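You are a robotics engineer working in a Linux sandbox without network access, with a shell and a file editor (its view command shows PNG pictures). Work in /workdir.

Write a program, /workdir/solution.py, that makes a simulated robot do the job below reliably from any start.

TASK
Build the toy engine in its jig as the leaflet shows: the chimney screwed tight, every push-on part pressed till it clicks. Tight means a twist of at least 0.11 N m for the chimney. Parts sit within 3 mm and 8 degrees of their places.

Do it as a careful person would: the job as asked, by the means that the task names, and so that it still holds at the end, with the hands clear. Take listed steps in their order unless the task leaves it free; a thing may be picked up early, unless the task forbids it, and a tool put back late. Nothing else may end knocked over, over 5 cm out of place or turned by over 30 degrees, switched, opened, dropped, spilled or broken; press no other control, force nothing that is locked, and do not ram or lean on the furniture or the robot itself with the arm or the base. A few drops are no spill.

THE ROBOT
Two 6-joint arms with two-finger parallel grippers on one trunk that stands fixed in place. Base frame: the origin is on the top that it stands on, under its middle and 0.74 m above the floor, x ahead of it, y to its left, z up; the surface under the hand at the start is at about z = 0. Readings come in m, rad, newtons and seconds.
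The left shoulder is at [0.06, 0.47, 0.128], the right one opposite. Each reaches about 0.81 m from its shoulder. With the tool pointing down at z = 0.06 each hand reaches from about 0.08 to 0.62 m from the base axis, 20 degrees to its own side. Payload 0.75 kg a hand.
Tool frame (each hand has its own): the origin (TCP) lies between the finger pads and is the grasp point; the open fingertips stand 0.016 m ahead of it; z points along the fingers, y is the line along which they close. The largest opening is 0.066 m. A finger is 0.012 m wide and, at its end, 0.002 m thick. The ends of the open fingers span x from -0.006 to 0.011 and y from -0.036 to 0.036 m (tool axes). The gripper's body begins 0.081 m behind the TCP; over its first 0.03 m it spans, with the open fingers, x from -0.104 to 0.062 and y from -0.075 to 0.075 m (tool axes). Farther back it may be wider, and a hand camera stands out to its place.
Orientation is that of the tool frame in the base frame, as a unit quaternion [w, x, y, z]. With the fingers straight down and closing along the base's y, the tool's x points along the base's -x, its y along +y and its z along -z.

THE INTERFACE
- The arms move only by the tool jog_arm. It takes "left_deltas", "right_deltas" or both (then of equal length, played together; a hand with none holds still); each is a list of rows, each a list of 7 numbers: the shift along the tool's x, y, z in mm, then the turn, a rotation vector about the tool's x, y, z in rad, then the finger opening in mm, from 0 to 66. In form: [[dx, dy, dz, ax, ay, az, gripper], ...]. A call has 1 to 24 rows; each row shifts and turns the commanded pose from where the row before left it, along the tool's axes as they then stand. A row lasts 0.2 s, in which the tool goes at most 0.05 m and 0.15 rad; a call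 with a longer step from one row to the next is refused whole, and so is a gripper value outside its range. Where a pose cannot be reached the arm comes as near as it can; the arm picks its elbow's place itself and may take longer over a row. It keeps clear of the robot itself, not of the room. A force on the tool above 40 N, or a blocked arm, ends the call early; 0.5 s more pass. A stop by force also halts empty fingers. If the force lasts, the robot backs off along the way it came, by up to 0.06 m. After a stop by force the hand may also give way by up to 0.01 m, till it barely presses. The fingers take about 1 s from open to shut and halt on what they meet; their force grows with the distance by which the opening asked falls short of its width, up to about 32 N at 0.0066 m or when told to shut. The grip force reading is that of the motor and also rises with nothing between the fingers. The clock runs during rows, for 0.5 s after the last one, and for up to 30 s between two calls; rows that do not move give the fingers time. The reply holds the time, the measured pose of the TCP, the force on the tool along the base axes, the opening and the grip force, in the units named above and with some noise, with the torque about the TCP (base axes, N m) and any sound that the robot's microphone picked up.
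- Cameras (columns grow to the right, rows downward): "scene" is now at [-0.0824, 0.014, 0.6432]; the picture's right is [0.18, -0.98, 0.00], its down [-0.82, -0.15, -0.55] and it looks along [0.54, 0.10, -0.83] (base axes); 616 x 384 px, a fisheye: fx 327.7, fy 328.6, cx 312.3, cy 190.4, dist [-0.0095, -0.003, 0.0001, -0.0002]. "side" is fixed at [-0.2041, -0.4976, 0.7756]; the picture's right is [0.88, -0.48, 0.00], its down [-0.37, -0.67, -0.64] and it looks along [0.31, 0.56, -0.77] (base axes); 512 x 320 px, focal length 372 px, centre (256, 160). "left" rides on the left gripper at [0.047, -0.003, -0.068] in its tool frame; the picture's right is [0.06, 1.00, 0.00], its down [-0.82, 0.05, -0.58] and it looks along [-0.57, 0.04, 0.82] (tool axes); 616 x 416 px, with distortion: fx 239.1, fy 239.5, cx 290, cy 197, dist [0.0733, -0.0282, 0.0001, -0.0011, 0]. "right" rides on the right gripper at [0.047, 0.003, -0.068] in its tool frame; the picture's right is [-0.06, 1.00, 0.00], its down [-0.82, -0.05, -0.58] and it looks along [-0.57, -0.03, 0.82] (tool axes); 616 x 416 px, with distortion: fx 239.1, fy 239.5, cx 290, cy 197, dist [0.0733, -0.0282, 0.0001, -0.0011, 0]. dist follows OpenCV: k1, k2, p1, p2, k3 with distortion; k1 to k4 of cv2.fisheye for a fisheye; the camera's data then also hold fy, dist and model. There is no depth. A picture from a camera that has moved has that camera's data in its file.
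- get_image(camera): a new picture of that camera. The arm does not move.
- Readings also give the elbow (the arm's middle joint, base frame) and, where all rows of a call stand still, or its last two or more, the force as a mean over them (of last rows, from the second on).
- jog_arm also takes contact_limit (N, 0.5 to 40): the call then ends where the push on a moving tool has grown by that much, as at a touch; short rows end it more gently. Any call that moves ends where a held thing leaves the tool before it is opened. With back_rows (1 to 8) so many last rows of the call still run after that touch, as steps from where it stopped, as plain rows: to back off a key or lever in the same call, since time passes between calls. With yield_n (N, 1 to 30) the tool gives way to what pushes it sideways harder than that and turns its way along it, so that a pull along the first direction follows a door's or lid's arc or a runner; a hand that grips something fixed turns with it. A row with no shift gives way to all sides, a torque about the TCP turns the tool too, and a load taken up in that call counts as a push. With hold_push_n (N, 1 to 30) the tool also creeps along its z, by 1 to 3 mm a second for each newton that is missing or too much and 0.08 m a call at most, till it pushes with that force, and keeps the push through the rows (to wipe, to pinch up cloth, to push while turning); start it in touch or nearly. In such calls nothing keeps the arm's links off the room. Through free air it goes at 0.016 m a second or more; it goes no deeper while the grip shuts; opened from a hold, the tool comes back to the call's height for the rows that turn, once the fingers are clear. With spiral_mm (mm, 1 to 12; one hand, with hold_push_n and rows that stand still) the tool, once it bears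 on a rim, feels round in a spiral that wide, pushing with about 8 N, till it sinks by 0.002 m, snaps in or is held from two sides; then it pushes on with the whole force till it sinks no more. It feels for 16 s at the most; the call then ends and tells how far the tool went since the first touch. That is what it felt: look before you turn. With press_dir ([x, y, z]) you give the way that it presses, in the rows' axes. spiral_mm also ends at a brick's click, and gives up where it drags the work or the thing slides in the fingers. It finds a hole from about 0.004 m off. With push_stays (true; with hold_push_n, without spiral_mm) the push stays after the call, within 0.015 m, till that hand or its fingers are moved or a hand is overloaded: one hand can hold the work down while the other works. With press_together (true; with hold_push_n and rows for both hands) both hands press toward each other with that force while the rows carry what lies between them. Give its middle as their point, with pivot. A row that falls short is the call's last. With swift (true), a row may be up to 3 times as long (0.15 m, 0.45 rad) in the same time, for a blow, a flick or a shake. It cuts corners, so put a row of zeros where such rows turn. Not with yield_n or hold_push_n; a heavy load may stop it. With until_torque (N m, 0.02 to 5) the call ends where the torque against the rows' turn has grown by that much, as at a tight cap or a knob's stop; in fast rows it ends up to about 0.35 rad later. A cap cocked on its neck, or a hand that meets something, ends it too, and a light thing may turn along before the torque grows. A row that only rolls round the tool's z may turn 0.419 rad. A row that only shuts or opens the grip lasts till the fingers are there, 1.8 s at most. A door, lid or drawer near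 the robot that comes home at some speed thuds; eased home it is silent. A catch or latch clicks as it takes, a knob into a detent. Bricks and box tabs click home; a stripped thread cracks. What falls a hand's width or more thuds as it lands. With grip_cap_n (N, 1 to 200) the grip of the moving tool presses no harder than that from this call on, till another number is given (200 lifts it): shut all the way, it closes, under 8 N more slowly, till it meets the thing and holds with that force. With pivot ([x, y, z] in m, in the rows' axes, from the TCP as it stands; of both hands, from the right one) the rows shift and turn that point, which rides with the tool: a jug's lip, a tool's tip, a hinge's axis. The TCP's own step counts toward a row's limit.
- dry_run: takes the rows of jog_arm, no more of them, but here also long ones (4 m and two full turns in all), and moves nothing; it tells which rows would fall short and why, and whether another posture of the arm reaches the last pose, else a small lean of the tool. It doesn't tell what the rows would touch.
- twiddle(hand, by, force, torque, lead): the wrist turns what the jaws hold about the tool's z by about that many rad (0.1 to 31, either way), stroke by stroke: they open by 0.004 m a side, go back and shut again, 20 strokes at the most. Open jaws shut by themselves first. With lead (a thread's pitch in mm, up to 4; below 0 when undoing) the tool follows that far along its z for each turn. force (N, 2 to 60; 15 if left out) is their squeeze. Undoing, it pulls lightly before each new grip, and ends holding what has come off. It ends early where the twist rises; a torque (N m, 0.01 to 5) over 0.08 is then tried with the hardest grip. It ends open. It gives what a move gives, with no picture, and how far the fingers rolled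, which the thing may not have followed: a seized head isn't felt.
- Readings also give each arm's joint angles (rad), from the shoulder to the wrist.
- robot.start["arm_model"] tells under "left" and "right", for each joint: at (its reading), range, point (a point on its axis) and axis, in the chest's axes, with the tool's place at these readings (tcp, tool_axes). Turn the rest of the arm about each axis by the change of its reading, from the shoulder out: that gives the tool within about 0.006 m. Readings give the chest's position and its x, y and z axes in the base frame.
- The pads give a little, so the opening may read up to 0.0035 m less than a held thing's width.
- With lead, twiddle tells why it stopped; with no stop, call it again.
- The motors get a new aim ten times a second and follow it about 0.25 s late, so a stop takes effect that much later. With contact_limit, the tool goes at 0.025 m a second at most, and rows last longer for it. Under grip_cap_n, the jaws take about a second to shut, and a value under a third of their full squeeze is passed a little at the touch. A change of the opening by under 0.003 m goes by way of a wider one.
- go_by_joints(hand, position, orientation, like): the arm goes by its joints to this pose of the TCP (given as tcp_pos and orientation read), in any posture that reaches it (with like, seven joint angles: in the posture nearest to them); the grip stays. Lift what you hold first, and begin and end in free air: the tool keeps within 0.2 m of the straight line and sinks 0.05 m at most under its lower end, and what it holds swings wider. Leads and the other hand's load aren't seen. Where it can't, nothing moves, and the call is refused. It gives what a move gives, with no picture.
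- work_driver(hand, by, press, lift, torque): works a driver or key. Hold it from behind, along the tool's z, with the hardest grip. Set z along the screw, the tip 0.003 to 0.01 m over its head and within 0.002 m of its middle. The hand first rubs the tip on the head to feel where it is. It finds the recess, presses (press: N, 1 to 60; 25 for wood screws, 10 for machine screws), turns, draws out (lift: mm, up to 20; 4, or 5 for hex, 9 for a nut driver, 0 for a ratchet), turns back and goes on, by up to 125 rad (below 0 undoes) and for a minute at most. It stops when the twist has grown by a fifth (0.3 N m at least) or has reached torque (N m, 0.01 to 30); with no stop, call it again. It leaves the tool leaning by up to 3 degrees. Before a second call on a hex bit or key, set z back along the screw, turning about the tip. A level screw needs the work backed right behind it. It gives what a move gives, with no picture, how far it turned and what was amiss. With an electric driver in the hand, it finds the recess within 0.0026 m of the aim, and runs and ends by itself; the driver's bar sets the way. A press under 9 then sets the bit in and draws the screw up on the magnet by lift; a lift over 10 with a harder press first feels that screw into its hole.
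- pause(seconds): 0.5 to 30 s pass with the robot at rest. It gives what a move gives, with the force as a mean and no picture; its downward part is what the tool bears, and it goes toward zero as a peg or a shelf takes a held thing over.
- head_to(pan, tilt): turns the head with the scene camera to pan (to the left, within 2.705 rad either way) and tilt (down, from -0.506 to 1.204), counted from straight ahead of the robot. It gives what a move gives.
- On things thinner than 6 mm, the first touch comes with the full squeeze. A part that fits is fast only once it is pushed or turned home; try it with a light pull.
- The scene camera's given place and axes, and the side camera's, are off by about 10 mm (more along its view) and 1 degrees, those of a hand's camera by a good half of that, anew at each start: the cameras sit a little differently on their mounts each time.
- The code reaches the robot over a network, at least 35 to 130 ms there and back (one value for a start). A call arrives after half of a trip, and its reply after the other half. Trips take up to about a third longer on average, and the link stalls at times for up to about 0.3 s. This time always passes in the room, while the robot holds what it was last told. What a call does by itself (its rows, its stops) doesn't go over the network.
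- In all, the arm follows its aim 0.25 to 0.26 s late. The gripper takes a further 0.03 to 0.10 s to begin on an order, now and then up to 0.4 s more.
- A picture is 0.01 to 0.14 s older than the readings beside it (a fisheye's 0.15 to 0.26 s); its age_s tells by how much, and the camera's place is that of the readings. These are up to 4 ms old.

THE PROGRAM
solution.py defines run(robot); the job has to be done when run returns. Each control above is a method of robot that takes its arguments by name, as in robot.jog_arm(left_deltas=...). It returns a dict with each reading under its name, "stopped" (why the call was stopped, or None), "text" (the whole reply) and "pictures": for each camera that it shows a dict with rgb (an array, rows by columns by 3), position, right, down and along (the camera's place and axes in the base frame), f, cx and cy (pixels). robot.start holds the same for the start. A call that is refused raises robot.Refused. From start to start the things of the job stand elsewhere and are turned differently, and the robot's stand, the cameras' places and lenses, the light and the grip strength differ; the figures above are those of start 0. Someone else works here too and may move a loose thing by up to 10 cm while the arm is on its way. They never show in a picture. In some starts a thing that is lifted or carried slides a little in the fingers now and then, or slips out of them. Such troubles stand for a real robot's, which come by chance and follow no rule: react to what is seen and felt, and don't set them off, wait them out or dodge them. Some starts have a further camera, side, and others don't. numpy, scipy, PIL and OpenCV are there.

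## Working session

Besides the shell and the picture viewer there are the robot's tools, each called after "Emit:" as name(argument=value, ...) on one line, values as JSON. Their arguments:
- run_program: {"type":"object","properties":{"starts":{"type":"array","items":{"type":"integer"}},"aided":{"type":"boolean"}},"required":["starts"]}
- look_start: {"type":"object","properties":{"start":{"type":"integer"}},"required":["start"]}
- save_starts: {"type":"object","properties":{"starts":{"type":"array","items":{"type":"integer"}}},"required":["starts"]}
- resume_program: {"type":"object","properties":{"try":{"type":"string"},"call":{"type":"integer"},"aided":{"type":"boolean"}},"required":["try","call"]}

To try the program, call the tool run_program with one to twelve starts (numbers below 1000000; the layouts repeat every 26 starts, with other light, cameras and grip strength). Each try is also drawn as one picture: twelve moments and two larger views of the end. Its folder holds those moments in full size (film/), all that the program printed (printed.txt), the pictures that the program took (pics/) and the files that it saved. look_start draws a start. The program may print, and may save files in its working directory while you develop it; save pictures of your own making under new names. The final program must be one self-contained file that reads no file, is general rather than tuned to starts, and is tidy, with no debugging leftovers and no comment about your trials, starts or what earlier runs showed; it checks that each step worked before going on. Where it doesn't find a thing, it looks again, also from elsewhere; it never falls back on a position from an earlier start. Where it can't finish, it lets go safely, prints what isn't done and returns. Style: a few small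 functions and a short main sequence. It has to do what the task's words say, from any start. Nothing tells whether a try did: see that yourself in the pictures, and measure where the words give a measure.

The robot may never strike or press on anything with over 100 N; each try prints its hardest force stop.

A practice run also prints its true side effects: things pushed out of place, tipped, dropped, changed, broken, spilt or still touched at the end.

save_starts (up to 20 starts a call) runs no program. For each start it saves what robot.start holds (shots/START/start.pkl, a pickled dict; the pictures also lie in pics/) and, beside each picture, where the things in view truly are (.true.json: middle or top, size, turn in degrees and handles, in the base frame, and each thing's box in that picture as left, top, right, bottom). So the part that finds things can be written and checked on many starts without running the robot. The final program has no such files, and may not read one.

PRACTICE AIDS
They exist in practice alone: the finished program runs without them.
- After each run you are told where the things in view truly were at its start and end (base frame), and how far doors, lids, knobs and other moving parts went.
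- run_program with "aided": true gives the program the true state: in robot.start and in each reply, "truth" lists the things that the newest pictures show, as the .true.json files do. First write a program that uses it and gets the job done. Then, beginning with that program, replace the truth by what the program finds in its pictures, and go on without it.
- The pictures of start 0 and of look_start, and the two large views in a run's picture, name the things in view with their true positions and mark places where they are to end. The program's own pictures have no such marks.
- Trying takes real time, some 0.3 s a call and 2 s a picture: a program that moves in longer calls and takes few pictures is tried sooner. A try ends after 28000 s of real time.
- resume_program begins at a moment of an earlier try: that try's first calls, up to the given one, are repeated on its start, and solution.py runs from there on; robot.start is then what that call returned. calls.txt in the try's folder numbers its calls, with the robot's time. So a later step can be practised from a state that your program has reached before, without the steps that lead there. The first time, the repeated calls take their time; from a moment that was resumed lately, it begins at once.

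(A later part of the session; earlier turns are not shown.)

Emit:
run_program(starts=[26008,26009,26011,26012,26013,26014,26019,26021,26022,26023])

```text
start 26008: the program ran to its end; ended at 1218 s after 802 calls; force stops 0; side effects: none; picture: runs/061_start26008/film.png
truly, at the start (base frame, m): engine chassis middle [0.055, 0.251, 0.012], turned -95.0 degrees; geared wheelset middle [0.14, 0.26, 0.026], turned -90.0 degrees; plain wheelset middle [0.14, 0.312, 0.026], turned -90.0 degrees; plain wheelset middle [0.14, 0.208, 0.026], turned -90.0 degrees; engine motor middle [0.294, 0.062, 0.008], turned -85.0 degrees; ballast weight middle [0.302, 0.151, 0.011], turned -79.0 degrees; green boiler middle [0.128, -0.179, 0.025], turned -96.0 degrees; green cell middle [0.204, 0.398, 0.007], turned -117.0 degrees; red footplate middle [0.029, -0.227, 0.035], turned -74.0 degrees; chimney middle [0.299, -0.04, 0.015], turned -112.0 degrees; yellow dome middle [0.185, -0.2, 0.009], turned -96.0 degrees; headlamp middle [0.238, -0.19, 0.009], turned -113.0 degrees; blue cab middle [0.161, -0.285, 0.022], turned -114.0 degrees; cab roof middle [0.287, -0.129, 0.007], turned -57.0 degrees; coal bunker middle [0.406, -0.202, 0.012], turned -109.0 degrees; engine leaflet middle [0.468, 0.07, 0.133], turned -81.0 degrees
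truly, at the end (base frame, m): engine chassis middle [0.165, 0.026, 0.034], turned -90.0 degrees; geared wheelset middle [0.165, 0.059, 0.03], turned -89.0 degrees; plain wheelset middle [0.165, 0.015, 0.03], turned -89.0 degrees; plain wheelset middle [0.164, -0.029, 0.03], turned -90.0 degrees; engine motor middle [0.164, 0.076, 0.038], turned -91.0 degrees; ballast weight middle [0.165, -0.047, 0.035], turned -90.0 degrees; green boiler middle [0.165, -0.008, 0.079], turned -90.0 degrees; green cell middle [0.165, 0.016, 0.041], turned -90.0 degrees; red footplate middle [0.165, 0.019, 0.072], turned -90.0 degrees; chimney middle [0.165, -0.037, 0.11], turned -146.0 degrees; yellow dome middle [0.165, -0.001, 0.105], turned -95.0 degrees; headlamp middle [0.165, -0.059, 0.063], turned -89.0 degrees; blue cab middle [0.165, 0.058, 0.076], turned -90.0 degrees; cab roof middle [0.165, 0.058, 0.099], turned -90.0 degrees; coal bunker middle [0.165, 0.092, 0.066], turned -90.0 degrees; small parts carton middle [0.545, 0.48, 0.065], turned -84.0 degrees
The engine is built.

start 26009: the program ran to its end; ended at 1834 s after 764 calls; force stops 0; side effects: none; picture: runs/061_start26009/film.png
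truly, at the start (base frame, m): engine chassis middle [-0.004, 0.175, 0.012], turned -91.0 degrees; geared wheelset middle [0.14, 0.26, 0.026], turned -90.0 degrees; plain wheelset middle [0.14, 0.312, 0.026], turned -90.0 degrees; plain wheelset middle [0.14, 0.208, 0.026], turned -90.0 degrees; engine motor middle [0.325, 0.07, 0.008], turned -96.0 degrees; ballast weight middle [0.317, 0.223, 0.011], turned -107.0 degrees; green boiler middle [0.137, -0.174, 0.025], turned -106.0 degrees; green cell middle [0.371, 0.23, 0.007], turned -69.0 degrees; red footplate middle [0.024, -0.175, 0.035], turned -93.0 degrees; chimney middle [0.243, -0.026, 0.015], turned -61.0 degrees; yellow dome middle [0.286, -0.096, 0.009], turned -63.0 degrees; headlamp middle [0.255, -0.255, 0.009], turned -67.0 degrees; blue cab middle [0.164, -0.296, 0.022], turned -121.0 degrees; cab roof middle [0.34, -0.159, 0.007], turned -92.0 degrees; coal bunker middle [0.329, -0.283, 0.012], turned -117.0 degrees; engine leaflet middle [0.509, 0.008, 0.133], turned -93.0 degrees
truly, at the end (base frame, m): engine chassis middle [0.164, 0.027, 0.034], turned -90.0 degrees; geared wheelset middle [0.165, 0.06, 0.03], turned -90.0 degrees; plain wheelset middle [0.163, 0.016, 0.03], turned -90.0 degrees; plain wheelset middle [0.163, -0.027, 0.03], turned -90.0 degrees; engine motor middle [0.164, 0.077, 0.038], turned -90.0 degrees; ballast weight middle [0.164, -0.045, 0.036], turned -90.0 degrees; green boiler middle [0.205, -0.195, 0.044], turned 18.0 degrees; green cell middle [0.164, 0.017, 0.04], turned -90.0 degrees; red footplate middle [0.164, 0.02, 0.072], turned -90.0 degrees; chimney middle [0.243, -0.026, 0.015], turned -61.0 degrees; yellow dome middle [0.286, -0.096, 0.009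], turned -63.0 degrees; headlamp middle [0.255, -0.255, 0.009], turned -67.0 degrees; blue cab middle [0.164, -0.296, 0.022], turned -121.0 degrees; cab roof middle [0.34, -0.159, 0.007], turned -92.0 degrees; coal bunker middle [0.329, -0.283, 0.012], turned -117.0 degrees; small parts carton middle [0.545, 0.48, 0.065], turned -84.0 degrees
boiler: stopped in row 10 (right hand): the held thing left the tool; the commanded pose is now the measured one
boiler: it is not to be seen
boiler: it is not to be seen
boiler: it is not to be seen
boiler: it is not to be seen
boiler: it is not to be seen
boiler: it is not to be seen
boiler: it is not to be seen
Stopped: the boiler could not be put on. Not put on: boiler, chimney, dome, headlamp, bunker, cab, roof

start 26011: the program ran to its end; ended at 1247 s after 833 calls; force stops 0; side effects: none; picture: runs/061_start26011/film.png
truly, at the start (base frame, m): engine chassis middle [0.006, 0.245, 0.012], turned -95.0 degrees; geared wheelset middle [0.14, 0.26, 0.026], turned -90.0 degrees; plain wheelset middle [0.14, 0.312, 0.026], turned -90.0 degrees; plain wheelset middle [0.14, 0.208, 0.026], turned -90.0 degrees; engine motor middle [0.341, 0.102, 0.008], turned -71.0 degrees; ballast weight middle [0.307, 0.258, 0.011], turned -81.0 degrees; green boiler middle [0.142, -0.161, 0.025], turned -90.0 degrees; green cell middle [0.376, 0.307, 0.007], turned -113.0 degrees; red footplate middle [0.055, -0.235, 0.035], turned -96.0 degrees; chimney middle [0.313, -0.077, 0.015], turned -88.0 degrees; yellow dome middle [0.241, -0.071, 0.009], turned -69.0 degrees; headlamp middle [0.204, -0.271, 0.009], turned -68.0 degrees; blue cab middle [0.2, -0.348, 0.022], turned -98.0 degrees; cab roof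 middle [0.307, -0.152, 0.007], turned -55.0 degrees; coal bunker middle [0.284, -0.236, 0.012], turned -65.0 degrees; engine leaflet middle [0.502, 0.036, 0.133], turned -98.0 degrees
truly, at the end (base frame, m): engine chassis middle [0.165, 0.027, 0.034], turned -90.0 degrees; geared wheelset middle [0.165, 0.06, 0.03], turned -90.0 degrees; plain wheelset middle [0.165, 0.017, 0.03], turned -90.0 degrees; plain wheelset middle [0.165, -0.028, 0.03], turned -90.0 degrees; engine motor middle [0.165, 0.077, 0.038], turned -90.0 degrees; ballast weight middle [0.165, -0.045, 0.035], turned -90.0 degrees; green boiler middle [0.165, -0.007, 0.079], turned -90.0 degrees; green cell middle [0.165, 0.017, 0.04], turned -90.0 degrees; red footplate middle [0.165, 0.021, 0.072], turned -90.0 degrees; chimney middle [0.165, -0.035, 0.11], turned -112.0 degrees; yellow dome middle [0.165, 0.0, 0.105], turned 4.0 degrees; headlamp middle [0.165, -0.058, 0.063], turned -90.0 degrees; blue cab middle [0.165, 0.06, 0.076], turned -90.0 degrees; cab roof middle [0.165, 0.06, 0.099], turned -90.0 degrees; coal bunker middle [0.165, 0.093, 0.066], turned -90.0 degrees; small parts carton middle [0.545, 0.48, 0.065], turned -84.0 degrees
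footplate: stopped in row 6 (right hand): the held thing left the tool; the commanded pose is now the measured one
boiler: it has been moved
The engine is built.

start 26012: the program ran to its end; ended at 1411 s after 877 calls; force stops 0; side effects: none; picture: runs/061_start26012/film.png
truly, at the start (base frame, m): engine chassis middle [0.038, 0.197, 0.012], turned -102.0 degrees; geared wheelset middle [0.14, 0.26, 0.026], turned -90.0 degrees; plain wheelset middle [0.14, 0.312, 0.026], turned -90.0 degrees; plain wheelset middle [0.14, 0.208, 0.026], turned -90.0 degrees; engine motor middle [0.199, 0.197, 0.008], turned -90.0 degrees; ballast weight middle [0.203, 0.308, 0.011], turned -99.0 degrees; green boiler middle [0.127, -0.183, 0.025], turned -99.0 degrees; green cell middle [0.261, 0.347, 0.007], turned -76.0 degrees; red footplate middle [0.033, -0.164, 0.035], turned -76.0 degrees; chimney middle [0.232, -0.141, 0.015], turned -62.0 degrees; yellow dome middle [0.202, -0.187, 0.009], turned -106.0 degrees; headlamp middle [0.178, -0.228, 0.009], turned -107.0 degrees; blue cab middle [0.233, -0.329, 0.022], turned -120.0 degrees; cab roof middle [0.311, -0.169, 0.007], turned -92.0 degrees; coal bunker middle [0.281, -0.231, 0.012], turned -81.0 degrees; engine leaflet middle [0.408, 0.096, 0.133], turned -96.0 degrees
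truly, at the end (base frame, m): engine chassis middle [0.165, 0.026, 0.034], turned -90.0 degrees; geared wheelset middle [0.165, 0.059, 0.03], turned -90.0 degrees; plain wheelset middle [0.164, 0.015, 0.03], turned -90.0 degrees; plain wheelset middle [0.164, -0.028, 0.03], turned -90.0 degrees; engine motor middle [0.164, 0.076, 0.038], turned -90.0 degrees; ballast weight middle [0.164, -0.046, 0.035], turned -90.0 degrees; green boiler middle [0.165, -0.008, 0.079], turned -90.0 degrees; green cell middle [0.165, 0.016, 0.04], turned -90.0 degrees; red footplate middle [0.165, 0.019, 0.072], turned -90.0 degrees; chimney middle [0.165, -0.037, 0.11], turned -174.0 degrees; yellow dome middle [0.165, -0.001, 0.105], turned -104.0 degrees; headlamp middle [0.165, -0.059, 0.063], turned -90.0 degrees; blue cab middle [0.165, 0.058, 0.076], turned -90.0 degrees; cab roof middle [0.165, 0.058, 0.099], turned -89.0 degrees; coal bunker middle [0.165, 0.092, 0.066], turned -90.0 degrees; small parts carton middle [0.545, 0.48, 0.065], turned -84.0 degrees
chimney: the fingers missed it
The engine is built.

start 26013: the program ran to its end; ended at 1282 s after 814 calls; force stops 0; side effects: none; picture: runs/061_start26013/film.png
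truly, at the start (base frame, m): engine chassis middle [0.059, 0.253, 0.012], turned -86.0 degrees; geared wheelset middle [0.14, 0.26, 0.026], turned -90.0 degrees; plain wheelset middle [0.14, 0.312, 0.026], turned -90.0 degrees; plain wheelset middle [0.14, 0.208, 0.026], turned -90.0 degrees; engine motor middle [0.263, 0.053, 0.008], turned -126.0 degrees; ballast weight middle [0.286, 0.301, 0.011], turned -54.0 degrees; green boiler middle [0.153, -0.209, 0.025], turned -90.0 degrees; green cell middle [0.293, 0.361, 0.007], turned -81.0 degrees; red footplate middle [0.061, -0.237, 0.035], turned -93.0 degrees; chimney middle [0.268, -0.089, 0.015], turned -56.0 degrees; yellow dome middle [0.188, -0.129, 0.009], turned -61.0 degrees; headlamp middle [0.211, -0.171, 0.009], turned -74.0 degrees; blue cab middle [0.152, -0.342, 0.022], turned -114.0 degrees; cab roof middle [0.297, -0.204, 0.007], turned -57.0 degrees; coal bunker middle [0.406, -0.229, 0.012], turned -85.0 degrees; engine leaflet middle [0.43, 0.106, 0.133], turned -93.0 degrees
truly, at the end (base frame, m): engine chassis middle [0.165, 0.026, 0.034], turned -90.0 degrees; geared wheelset middle [0.164, 0.06, 0.03], turned -90.0 degrees; plain wheelset middle [0.165, 0.016, 0.03], turned -90.0 degrees; plain wheelset middle [0.165, -0.028, 0.03], turned -90.0 degrees; engine motor middle [0.165, 0.077, 0.038], turned -90.0 degrees; ballast weight middle [0.165, -0.046, 0.035], turned -90.0 degrees; green boiler middle [0.166, -0.007, 0.079], turned -90.0 degrees; green cell middle [0.165, 0.017, 0.041], turned -90.0 degrees; red footplate middle [0.165, 0.02, 0.072], turned -90.0 degrees; chimney middle [0.165, -0.036, 0.11], turned -76.0 degrees; yellow dome middle [0.166, 0.0, 0.105],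 turned -49.0 degrees; headlamp middle [0.165, -0.059, 0.063], turned -89.0 degrees; blue cab middle [0.165, 0.059, 0.076], turned -90.0 degrees; cab roof middle [0.165, 0.059, 0.099], turned -90.0 degrees; coal bunker middle [0.165, 0.092, 0.066], turned -90.0 degrees; small parts carton middle [0.545, 0.48, 0.065], turned -84.0 degrees
The engine is built.

start 26014: the program ran to its end; ended at 1288 s after 867 calls; force stops 0; side effects: none; picture: runs/061_start26014/film.png
truly, at the start (base frame, m): engine chassis middle [0.057, 0.303, 0.012], turned -102.0 degrees; geared wheelset middle [0.14, 0.26, 0.026], turned -90.0 degrees; plain wheelset middle [0.14, 0.312, 0.026], turned -90.0 degrees; plain wheelset middle [0.14, 0.208, 0.026], turned -90.0 degrees; engine motor middle [0.266, 0.066, 0.008], turned -129.0 degrees; ballast weight middle [0.232, 0.246, 0.011], turned -85.0 degrees; green boiler middle [0.132, -0.183, 0.025], turned -85.0 degrees; green cell middle [0.293, 0.342, 0.007], turned -76.0 degrees; red footplate middle [0.009, -0.206, 0.035], turned -91.0 degrees; chimney middle [0.226, -0.125, 0.015], turned -58.0 degrees; yellow dome middle [0.211, -0.198, 0.009], turned -105.0 degrees; headlamp middle [0.304, -0.217, 0.009], turned -65.0 degrees; blue cab middle [0.274, -0.328, 0.022], turned -62.0 degrees; cab roof middle [0.286, -0.158, 0.007], turned -89.0 degrees; coal bunker middle [0.172, -0.27, 0.012], turned -120.0 degrees; engine leaflet middle [0.458, -0.053, 0.133], turned -88.0 degrees
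truly, at the end (base frame, m): engine chassis middle [0.165, 0.026, 0.034], turned -90.0 degrees; geared wheelset middle [0.164, 0.059, 0.03], turned -90.0 degrees; plain wheelset middle [0.164, 0.016, 0.03], turned -90.0 degrees; plain wheelset middle [0.164, -0.028, 0.03], turned -90.0 degrees; engine motor middle [0.164, 0.076, 0.038], turned -90.0 degrees; ballast weight middle [0.164, -0.046, 0.035], turned -90.0 degrees; green boiler middle [0.165, -0.007, 0.079], turned -90.0 degrees; green cell middle [0.165, 0.016, 0.04], turned -90.0 degrees; red footplate middle [0.165, 0.019, 0.072], turned -90.0 degrees; chimney middle [0.165, -0.037, 0.11], turned -82.0 degrees; yellow dome middle [0.165, 0.0, 0.105], turned -105.0 degrees; headlamp middle [0.165, -0.059, 0.063], turned -90.0 degrees; blue cab middle [0.165, 0.058, 0.076], turned -90.0 degrees; cab roof middle [0.165, 0.058, 0.099], turned -90.0 degrees; coal bunker middle [0.165, 0.092, 0.066], turned -90.0 degrees; small parts carton middle [0.545, 0.48, 0.065], turned -84.0 degrees
The engine is built.

start 26019: the program ran to its end; ended at 30 s after 14 calls; force stops 0; side effects: none; picture: runs/061_start26019/film.png
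truly, at the start (base frame, m): engine chassis middle [0.006, 0.165, 0.012], turned -92.0 degrees; geared wheelset middle [0.14, 0.26, 0.026], turned -90.0 degrees; plain wheelset middle [0.14, 0.312, 0.026], turned -90.0 degrees; plain wheelset middle [0.14, 0.208, 0.026], turned -90.0 degrees; engine motor middle [0.266, 0.18, 0.008], turned -89.0 degrees; ballast weight middle [0.225, 0.274, 0.011], turned -78.0 degrees; green boiler middle [0.162, -0.183, 0.025], turned -81.0 degrees; green cell middle [0.273, 0.276, 0.007], turned -87.0 degrees; red footplate middle [0.038, -0.155, 0.035], turned -72.0 degrees; chimney middle [0.263, -0.14, 0.015], turned -73.0 degrees; yellow dome middle [0.29, -0.214, 0.009], turned -84.0 degrees; headlamp middle [0.325, -0.25, 0.009], turned -75.0 degrees; blue cab middle [0.165, -0.292, 0.022], turned -92.0 degrees; cab roof middle [0.268, -0.078, 0.007], turned -57.0 degrees; coal bunker middle [0.251, -0.303, 0.012], turned -69.0 degrees; engine leaflet middle [0.437, -0.013, 0.133], turned -89.0 degrees
truly, at the end (base frame, m): engine chassis middle [0.006, 0.165, 0.012], turned -92.0 degrees; geared wheelset middle [0.14, 0.26, 0.026], turned -90.0 degrees; plain wheelset middle [0.14, 0.312, 0.026], turned -90.0 degrees; plain wheelset middle [0.14, 0.208, 0.026], turned -90.0 degrees; engine motor middle [0.266, 0.18, 0.008], turned -89.0 degrees; ballast weight middle [0.225, 0.274, 0.011], turned -78.0 degrees; green boiler middle [0.162, -0.183, 0.025], turned -81.0 degrees; green cell middle [0.273, 0.276, 0.007], turned -87.0 degrees; red footplate middle [0.038, -0.155, 0.035], turned -72.0 degrees; chimney middle [0.263, -0.14, 0.015], turned -73.0 degrees; yellow dome middle [0.29, -0.214, 0.009], turned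 -84.0 degrees; headlamp middle [0.325, -0.25, 0.009], turned -75.0 degrees; blue cab middle [0.165, -0.292, 0.022], turned -92.0 degrees; cab roof middle [0.268, -0.078, 0.007], turned -57.0 degrees; coal bunker middle [0.251, -0.303, 0.012], turned -69.0 degrees; small parts carton middle [0.545, 0.48, 0.065], turned -84.0 degrees
Stopped: the jig is not to be seen. Not put on: chassis, geared wheelset, wheelset, wheelset, motor, weight, cell, footplate, boiler, chimney, dome, headlamp, bunker, cab, roof

start 26021: the program ran to its end; ended at 1244 s after 818 calls; force stops 0; side effects: none; picture: runs/061_start26021/film.png
truly, at the start (base frame, m): engine chassis middle [0.023, 0.228, 0.012], turned -76.0 degrees; geared wheelset middle [0.14, 0.26, 0.026], turned -90.0 degrees; plain wheelset middle [0.14, 0.312, 0.026], turned -90.0 degrees; plain wheelset middle [0.14, 0.208, 0.026], turned -90.0 degrees; engine motor middle [0.201, 0.18, 0.008], turned -84.0 degrees; ballast weight middle [0.209, 0.246, 0.011], turned -76.0 degrees; green boiler middle [0.138, -0.163, 0.025], turned -83.0 degrees; green cell middle [0.263, 0.374, 0.007], turned -49.0 degrees; red footplate middle [0.039, -0.198, 0.035], turned -104.0 degrees; chimney middle [0.252, -0.155, 0.015], turned -84.0 degrees; yellow dome middle [0.199, -0.18, 0.009], turned -53.0 degrees; headlamp middle [0.226, -0.27, 0.009], turned -79.0 degrees; blue cab middle [0.268, -0.324, 0.022], turned -65.0 degrees; cab roof middle [0.317, -0.167, 0.007], turned -90.0 degrees; coal bunker middle [0.312, -0.249, 0.012], turned -92.0 degrees; engine leaflet middle [0.444, 0.099, 0.133], turned -73.0 degrees
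truly, at the end (base frame, m): engine chassis middle [0.165, 0.026, 0.034], turned -90.0 degrees; geared wheelset middle [0.164, 0.06, 0.03], turned -90.0 degrees; plain wheelset middle [0.165, 0.015, 0.03], turned -90.0 degrees; plain wheelset middle [0.164, -0.028, 0.03], turned -90.0 degrees; engine motor middle [0.165, 0.075, 0.038], turned -90.0 degrees; ballast weight middle [0.164, -0.047, 0.035], turned -90.0 degrees; green boiler middle [0.165, -0.008, 0.079], turned -90.0 degrees; green cell middle [0.165, 0.016, 0.04], turned -90.0 degrees; red footplate middle [0.165, 0.02, 0.072], turned -90.0 degrees; chimney middle [0.164, -0.036, 0.11], turned -105.0 degrees; yellow dome middle [0.165, -0.001, 0.105], turned -48.0 degrees; headlamp middle [0.164, -0.059, 0.063], turned -90.0 degrees; blue cab middle [0.165, 0.059, 0.076], turned -90.0 degrees; cab roof middle [0.165, 0.059, 0.099], turned -90.0 degrees; coal bunker middle [0.165, 0.092, 0.066], turned -90.0 degrees; small parts carton middle [0.545, 0.48, 0.065], turned -84.0 degrees
The engine is built.

start 26022: the program ran to its end; ended at 1349 s after 885 calls; force stops 0; side effects: none; picture: runs/061_start26022/film.png
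truly, at the start (base frame, m): engine chassis middle [0.031, 0.246, 0.012], turned -63.0 degrees; geared wheelset middle [0.14, 0.26, 0.026], turned -90.0 degrees; plain wheelset middle [0.14, 0.312, 0.026], turned -90.0 degrees; plain wheelset middle [0.14, 0.208, 0.026], turned -90.0 degrees; engine motor middle [0.328, 0.166, 0.008], turned -116.0 degrees; ballast weight middle [0.305, 0.26, 0.011], turned -68.0 degrees; green boiler middle [0.129, -0.185, 0.025], turned -117.0 degrees; green cell middle [0.174, 0.39, 0.007], turned -94.0 degrees; red footplate middle [0.006, -0.175, 0.035], turned -91.0 degrees; chimney middle [0.214, -0.154, 0.015], turned -114.0 degrees; yellow dome middle [0.25, -0.206, 0.009], turned -83.0 degrees; headlamp middle [0.304, -0.264, 0.009], turned -108.0 degrees; blue cab middle [0.155, -0.326, 0.022], turned -82.0 degrees; cab roof middle [0.288, -0.081, 0.007], turned -87.0 degrees; coal bunker middle [0.421, -0.209, 0.012], turned -73.0 degrees; engine leaflet middle [0.498, 0.115, 0.133], turned -83.0 degrees
truly, at the end (base frame, m): engine chassis middle [0.164, 0.026, 0.034], turned -90.0 degrees; geared wheelset middle [0.164, 0.06, 0.03], turned -90.0 degrees; plain wheelset middle [0.164, 0.015, 0.03], turned -90.0 degrees; plain wheelset middle [0.164, -0.028, 0.03], turned -90.0 degrees; engine motor middle [0.165, 0.076, 0.038], turned -90.0 degrees; ballast weight middle [0.164, -0.047, 0.035], turned -90.0 degrees; green boiler middle [0.164, -0.008, 0.079], turned -90.0 degrees; green cell middle [0.164, 0.016, 0.041], turned -90.0 degrees; red footplate middle [0.164, 0.019, 0.072], turned -90.0 degrees; chimney middle [0.164, -0.037, 0.11], turned -136.0 degrees; yellow dome middle [0.164, -0.001, 0.105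], turned -72.0 degrees; headlamp middle [0.164, -0.059, 0.063], turned -90.0 degrees; blue cab middle [0.164, 0.058, 0.076], turned -90.0 degrees; cab roof middle [0.164, 0.058, 0.099], turned -90.0 degrees; coal bunker middle [0.164, 0.092, 0.066], turned -90.0 degrees; small parts carton middle [0.545, 0.48, 0.065], turned -84.0 degrees
cell: out of reach
cell: out of reach
The engine is built.

start 26023: the program ran to its end; ended at 1165 s after 786 calls; force stops 0; side effects: none; picture: runs/061_start26023/film.png
truly, at the start (base frame, m): engine chassis middle [0.003, 0.158, 0.012], turned -93.0 degrees; geared wheelset middle [0.14, 0.26, 0.026], turned -90.0 degrees; plain wheelset middle [0.14, 0.312, 0.026], turned -90.0 degrees; plain wheelset middle [0.14, 0.208, 0.026], turned -90.0 degrees; engine motor middle [0.227, 0.235, 0.008], turned -96.0 degrees; ballast weight middle [0.344, 0.17, 0.011], turned -62.0 degrees; green boiler middle [0.165, -0.194, 0.025], turned -75.0 degrees; green cell middle [0.296, 0.359, 0.007], turned -56.0 degrees; red footplate middle [0.046, -0.167, 0.035], turned -92.0 degrees; chimney middle [0.248, -0.127, 0.015], turned -71.0 degrees; yellow dome middle [0.291, -0.102, 0.009], turned -106.0 degrees; headlamp middle [0.201, -0.12, 0.009], turned -125.0 degrees; blue cab middle [0.18, -0.335, 0.022], turned -96.0 degrees; cab roof middle [0.301, -0.184, 0.007], turned -93.0 degrees; coal bunker middle [0.258, -0.305, 0.012], turned -105.0 degrees; engine leaflet middle [0.52, -0.046, 0.133], turned -90.0 degrees
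truly, at the end (base frame, m): engine chassis middle [0.165, 0.026, 0.034], turned -90.0 degrees; geared wheelset middle [0.164, 0.059, 0.03], turned -90.0 degrees; plain wheelset middle [0.164, 0.015, 0.03], turned -90.0 degrees; plain wheelset middle [0.166, -0.029, 0.03], turned -90.0 degrees; engine motor middle [0.164, 0.076, 0.038], turned -90.0 degrees; ballast weight middle [0.165, -0.046, 0.035], turned -90.0 degrees; green boiler middle [0.166, -0.008, 0.079], turned -90.0 degrees; green cell middle [0.165, 0.016, 0.041], turned -90.0 degrees; red footplate middle [0.165, 0.02, 0.072], turned -90.0 degrees; chimney middle [0.165, -0.036, 0.11], turned -84.0 degrees; yellow dome middle [0.166, -0.001, 0.105], turned -104.0 degrees; headlamp middle [0.165, -0.059, 0.063], turned -90.0 degrees; blue cab middle [0.165, 0.059, 0.076], turned -90.0 degrees; cab roof middle [0.165, 0.059, 0.099], turned -90.0 degrees; coal bunker middle [0.165, 0.092, 0.066], turned 90.0 degrees; small parts carton middle [0.545, 0.48, 0.065], turned -84.0 degrees
weight: it has been moved
The engine is built.
```

```bash
cd /workdir; wc -l src/*.py; grep -v dry_run runs/061_start26019/log.txt | head -60; ls runs/061_start26019 runs/061_start26019/pics
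```

```text
  188 src/a_geometry.py
  189 src/b_parts.py
  343 src/c_vision.py
  202 src/d_arm.py
   69 src/e_calibration.py
  252 src/f_bench.py
  395 src/g_work.py
  121 src/h_main.py
 1759 total
[4] large [(0.09, False , ( 0.0 ,  [-224., -584., 0., -0., -0., -167.]  , ( 0.0 ,  [-177., -618., 0., 0., 0., 2.]  ]
[6] large [(0.09, False , ( 0.03 ,  [167., 27., 0., -0., -0., -90.]  , ( 0.0 ,  [-224., -584., 0., -0., -0., -167.]  ]
[8] large [(0.09, False , ( 0.03 ,  [167., 27., 0., -0., -0., -90.]  , ( 0.0 ,  [-224., -584., 0., -0., -0., -167.]  ]
[10] large [(0.09, False , ( 0.03 ,  [167., 27., 0., -0., -0., -90.]  , ( 0.01 ,  [ 579., -188., 0., 0., 0., 7.]  ]
[12] large [(0.09, False , ( 0.03 ,  [167., 27., 0., -0., -0., -90.]  , ( 0.01 ,  [ 579., -188., 0., 0., 0., 7.]  ]
[14] large [(0.09, False , ( 0.03 ,  [167., 27., 0., -0., -0., -90.]  , ( 0.01 ,  [ 579., -188., 0., 0., 0., 7.]  ]
[14] END real 40 cpu 9 sim 29 mem 230
runs/061_start26019:
calls.txt
film
film.png
log.txt
pics
printed.txt
solution.py
views.pkl

runs/061_start26019/pics:
000_left.json
000_left.png
000_right.json
000_right.png
000_scene.json
000_scene.png
000_side.json
000_side.png
005_scene.json
005_scene.png
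007_scene.json
007_scene.png
009_scene.json
009_scene.png
011_scene.json
011_scene.png
013_scene.json
013_scene.png
015_scene.json
015_scene.png
```

```bash
cd /workdir; cat src/f_bench.py
```

```text
# ---------------------------------------------------------------- the work place

HAND = np.vstack([Shape([solid], 14).points for solid in (
    box(DARK, (-24, 24), (-75, 75), (-111, -81)), box(DARK, (-8, 8), (-75, 75), (-111, -81)),
    box(DARK, (-112, -20), (-22, 22), (-150, -95)), box(DARK, (-112, -20), (-7, 7), (-150, -95)),
    box(DARK, (20, 62), (-14, 14), (-90, -60)), box(DARK, (-40, 40), (-40, 40), (-230, -111)))])
FINGER = Shape([(DARK, np.vstack([box(DARK, (-4, 8.5), (0, 2), [16])[1], box(DARK, (-19, 25), (0, 30), [-40])[1]]))], 5).points
PARKING = ((290, 440, 140), (240, 440, 140), (330, 400, 160), (300, 300, 200))
HEAD_TURNS = ((0, 1.2), (0.8, 1.1), (-0.8, 1.1), (0, 0.8), (2, 1.2), (-2, 1.2))


def hand(opening):
    """Points on the hand, in the tool's frame."""
    return np.vstack([HAND, FINGER + (0, opening / 2, 0), FINGER * (1, -1, 1) - (0, opening / 2, 0)])


def seat_of(part):
    return flat(part.seat[0], 0, part.seat[1])


def centre_of(part, T):
    return carry(T, middle_of(part.name))


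@cache
def looks(name, rest):
    return Looks(alone(name, rests(name)[rest]))


class Bench:
    """The robot, and what it knows of the things round it."""

    def __init__(self, robot):
        self.robot, self.arms = robot, [Arm(robot, 'left'), Arm(robot, 'right')]
        self.jig = self.engine = self.table = None
        self.todo, self.built, self.loose, self.fallen = WORKS + BODY, [], {}, {}
        self.tried, self.slid = [], []  # the grasps that failed, and the parts that slid in the fingers
        self.fixtures = alone('post') + [(SHAPES['shoulder'], flat(*arm.pivots[0, :2])) for arm in self.arms]

    def others(self, but=None):
        """All things that stand about, as (shape, pose) pairs."""
        loose = [(SHAPES[part.name], T) for part, T in self.loose.items() if part != but]
        return self.fixtures + loose + placed(self.built, self.engine)

    def lose(self, part, where):
        """Notes that a part, last at this pose, may now lie anyhow."""
        self.loose.pop(part, None)
        self.fallen[part] = where

    def room(self, arm, poses, opening, but=None):
        """How near the hand, with what it holds, comes to anything at each of these poses."""
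        points = [hand(opening)]
        if arm.held is not None and but is None:
            load = SHAPES[self.todo[0].name].points
            for swing in (-0.2, 0.2):
                points.append(carry(turned(PAD, swing * Y) @ inv(PAD) @ arm.held, load[::len(load) // 120 + 1]))
        points = np.array([carry(T, np.vstack(points)) for T in poses])
        return np.minimum(clearance(points, self.others(but)).min(1), points[:, :len(HAND), 2].min(1) + 2)

    def plan(self, arm, target, then=()):
        """The way up, across and down to a pose that keeps clearest of everything and allows what comes then."""
        start, ways = arm.tool, []
        spin = (arm.heading(target) - arm.heading(start)) / 2 * Z
        for height in (0, 75, 95, 120, 150, 190, 240):
            first, last = (raised(T, max(height - T[2, 3], 0)) for T in (start, target))
            half = gap(turned(first, spin), turned(last, -spin)) / 2
            middle = pose(half[:3]) @ turned(turned(first, spin), half[3:])
            away = unit((middle[:3, 3] - arm.pivots[0]) * (1, 1, 0))
            for aside in (0 * X, half[:3] * (1, -1, 0), half[:3] * (-1, 1, 0), 60 * X, -60 * X, 50 * away, 110 * away):
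                way = [first, pose(aside) @ middle, last, target]
                poses = [T for a, b in zip([start, *way], way) for T in between(a, b, 15, 0.12)]
                strain = arm.strain(poses)[2:].sum() / 4
                if strain < np.inf:
                    crowding = np.maximum(22 - self.room(arm, poses, max(arm.opening, arm.gap)), 0)
                    ways.append((-len(poses) - strain - (crowding ** 2).sum() / 8, way))
        return next((way for _, way in best_first(ways)[:6] if arm.allows([*way, *then])), None)

    def travel(self, arm, target):
        way = self.plan(arm, target)
        if way is None:
            raise Trouble('no clear way')
        say('way', [T[:3, 3].round() for T in way])
        arm.go(*way)

    def visit(self, arm, targets):
        """Goes to the first of these poses that is free and can be reached; tells whether there was one."""
        for target in targets:
            way = self.room(arm, [target], 66)[0] > 15 and self.plan(arm, target)
            if way:
                arm.go(*way)
                return True
        return False

    def park(self, arm):
        """Takes the hand out of the way, and out of the view of the head's camera."""
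        targets = [flat(x, y * arm.outward, z, -90 * DEG * arm.outward) @ FINGERS_DOWN for x, y, z in PARKING]
        if self.jig is None and norm(gap(arm.tool, targets[0])[:3]) > 40:
            arm.go(flat(240, arm.tool[1, 3], 200) @ FINGERS_DOWN, targets[0])
        if min(norm(gap(arm.tool, target)[:3]) for target in targets) > 40:
            self.visit(arm, targets)

    def work_with(self, front):
        """Gives the arm on that end of the jig, and parks the other."""
        idle, arm = sorted(self.arms, key=lambda arm: (arm.pivots[0] @ self.jig[:3, 0]) * (1 if front else -1))
        self.park(idle)
        self.engine = raised(self.jig, BED)
        return arm

    def loose_joints(self):
        """How many of the push-on parts that are on have not clicked, or have popped since."""
        return sum(part.clicks for part in WORKS + BODY if part not in self.todo) - sum(arm.snaps - arm.pops for arm in self.arms)

    def head_views(self):
        """Pictures from the head in one direction after another, set right by the jig once that is known."""
        for pan, tilt in HEAD_TURNS:
            for arm in self.arms:
                self.park(arm)
            self.robot.head_to(pan=pan, tilt=tilt)
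            view = View(self.robot.get_image(camera='scene')['pictures']['scene'])
            if self.jig is not None:
                group = alone('jig') + placed(self.built, flat(0, 0, BED))
                fit = Fit(view, group, inv(view.pose) @ self.jig, doubt_at(self.jig, view.pose, (10, 10, 15), 1))
                say('anchor', fit.quality, six(inv(view.pose) @ self.jig @ inv(fit.pose)))
                view.pose = self.jig @ inv(fit.pose) if fit.quality > 0.35 else view.pose
            yield view

    def find(self, group, enough, bias=0.08):
        """Where a large thing stands, and the picture that shows it; None if no picture shows it half well enough."""
        middle, heading = (np.zeros(3), 0) if self.jig is None else (self.jig[:3, 3], yaw_of(self.jig))
        found = [(0.6 * enough, None, None)]
        for view in self.head_views():
            found = best_first(found + [(score, T, view) for score, T in Looks(group).find([view], middle, 520, heading, bias)
                                        if self.table is None or self.margin(T[:3, 3]) > -40])
            say('large', [(round(score, 2), T is not None and six(T).round()) for score, T, _ in found[:3]])
            if found[0][0] > enough:
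                break
        return found[0][1:]

    def find_jig(self):
        """The jig's front is the end with the red arrow."""
        T, view = self.find(alone('jig'), 0.15)
        if T is None:
            raise Trouble('the jig is not to be seen')
        arrow = np.array([[(end * x, y, 5.4) for x in (98, 101, 104) for y in (-3, 0, 3)] for end in (1, -1)])
        redness = sample(view.tints, view.project(carry(inv(view.pose) @ T, arrow)))[..., 0].max(1)
        say('arrow', redness)
        self.jig = T @ flat(0, 0, 0, np.pi * redness.argmax())

    def find_table(self):
        """The table's outline, which also tells how far the elbows may stick out."""
        view = next(self.head_views())
        grid = np.stack(np.meshgrid(np.arange(-700, 700, 10), np.arange(-900, 900, 10), [0]), -1)[:, :, 0]
        points = carry(inv(view.pose), grid)
        table = (sample(view.like(TABLE), view.project(points)) > 0.3) & view.shows(points)
        table = grid[cv2.morphologyEx(table.astype(np.uint8), cv2.MORPH_OPEN, np.ones((3, 3))) > 0, :2]
        self.table = ConvexHull(table).equations
        for arm in self.arms:
            arm.elbow_room = max(np.percentile(arm.outward * (table[:, 1] - arm.pivots[0, 1]), 99.7) - 85, 25)
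            say('elbow room', arm.elbow_room)

    def find_fixtures(self):
        """The table, the leaflet on its stand, and the rack with the wheelsets."""
        self.find_table()
        self.fixtures = self.fixtures[:3] + alone('jig', self.jig)
        leaflet, _ = self.find(alone('leaflet'), 0.2, bias=1)
        rack, _ = self.find(alone('rack') + [(SHAPES[part.name], flat(x, 0, RACK)) for part, x in SLOTS.items()], 0.1)
        if leaflet is not None:
            self.fixtures += alone('leaflet', leaflet)
        if rack is not None:
            rack = rack @ flat(0, 0, 0, np.pi * (rack[:2, 0] @ self.jig[:2, 0] < 0))
            self.fixtures += alone('rack', rack)
            self.loose = {part: rack @ flat(x, 0, RACK) for part, x in SLOTS.items()}

    def margin(self, points):
        """How far inside the table's edge the outermost of these points lies."""
        return -(np.atleast_2d(points)[:, :2] @ self.table[:, :2].T + self.table[:, 2]).max()

    def spot(self, views, part, middle, radius):
        """Where a part may lie, as (score, pose) pairs: upright, unless it has fallen; askew only if two views show it."""
        found, others = [], self.others(part)
        for view in views:
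            view.expect(others)
        for i, rest in enumerate(rests(part.name)[:None if part in self.fallen else 1]):
            for score, T in looks(part.name, i).find(views, middle, radius, yaw_of(self.jig), count=6 // len(views), askew=len(views) > 1):
                centre = centre_of(part, T @ rest)[None]
                if self.margin(centre) > -20 and clearance(centre, others)[0] > (0 if part in self.fallen else 6):
                    found.append((score, T @ rest))
        return best_first(found)

    def survey(self):
        """Finds the parts on the table, the large ones first, looking round till all are found."""
        for view in self.head_views():
            for part in sorted(set(self.todo) - set(self.loose), key=lambda part: (-size_of(part.name), part)):
                for score, T in self.spot([view], part, self.jig[:3, 3], 520)[:1]:
                    say('survey', part.name, score, six(T))
                    if score > 0.1:
                        self.loose[part] = T
            if len(self.loose) == len(self.todo):
                return


# ---------------------------------------------------------------- finding a part that was moved or fell

def hand_views(bench, arm, point, distance, most):
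    """Pictures of a point from different sides, as far as the hand can go there."""
    views, arm.opening = [], 66
    for pitch, roll in ((0, 0), (0, 26), (26, 0), (-22, 10), (22, 32), (0, -22)):
        if len(views) < most and bench.visit(arm, [viewpoint(arm, point, distance, yaw, pitch, roll) for yaw in (0, 30, -30, 60)]):
            views.append(arm.look())
    return views


def explain(bench, views, part, where):
    """(score, pose) pairs for the part, the best first: just where it was thought to lie, or anywhere near."""
    found, rest = bench.spot(views, part, centre_of(part, where), 110), rests(part.name)
    twin, i = max(product(where @ twins(part.name), range(len(rest))), key=lambda pair: pair[0][2, :3] @ rest[pair[1]][2, :3])
    score, T = looks(part.name, i).judge(views, twin @ inv(rest[i]), askew=len(views) > 1)
    say('explain', score, [(round(score, 2), six(inv(where) @ T).round()) for score, T in found[:3]])
    return best_first([(score * (1.1 if len(views) == 1 else 0.85), T @ rest[i]), *found])


def leads(bench, arm, part, last):
    """Poses at which a lost part may be: where it was last, then what wide pictures show, the nearer the likelier."""
    yield last
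    tried = [centre_of(part, last)]
    wide = (view for point in [tried[0] * (1, 1, 0), *[carry(bench.jig, (x, y, 0)) for x in (-230, 230, 0) for y in (-80, 120)]]
            for view in hand_views(bench, arm, point, 280, 1))
    for view in chain(islice(wide, 1), bench.head_views(), wide):
        found, before = bench.spot([view], part, tried[0], 480), len(tried)
        for score, T in best_first((score / (1 + norm(gap(last, T)[:2]) / 400), T) for score, T in found):
            if score > 0.05 and len(tried) < before + 2 and norm((centre_of(part, T) - tried)[:, :2]).min() > 25:
                say('lead', score, six(T))
                tried.append(centre_of(part, T))
                yield T


def search_for(bench, arm, part):
    """Checks one lead after another from close by, asking less of the pictures the longer it takes."""
    found = []
    for count, where in enumerate(leads(bench, arm, part, bench.fallen.setdefault(part, bench.jig))):
        views = hand_views(bench, arm, centre_of(part, where), 140 + size_of(part.name), 2)
        found = best_first(found + explain(bench, views, part, where)) if views else found
        if found and found[0][0] > 0.24 * 0.85 ** count:
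            break
    if not found or found[0][0] < 0.08:
        raise Trouble('it is not to be seen')
    say('FOUND', part.name, found[0][0], six(found[0][1]))
    bench.loose[part] = where = found[0][1]
    if tilt_of(where) < DEG and clearance(carry(where, SHAPES[part.name].points), bench.others(part)).min() > 4:
        del bench.fallen[part]
```

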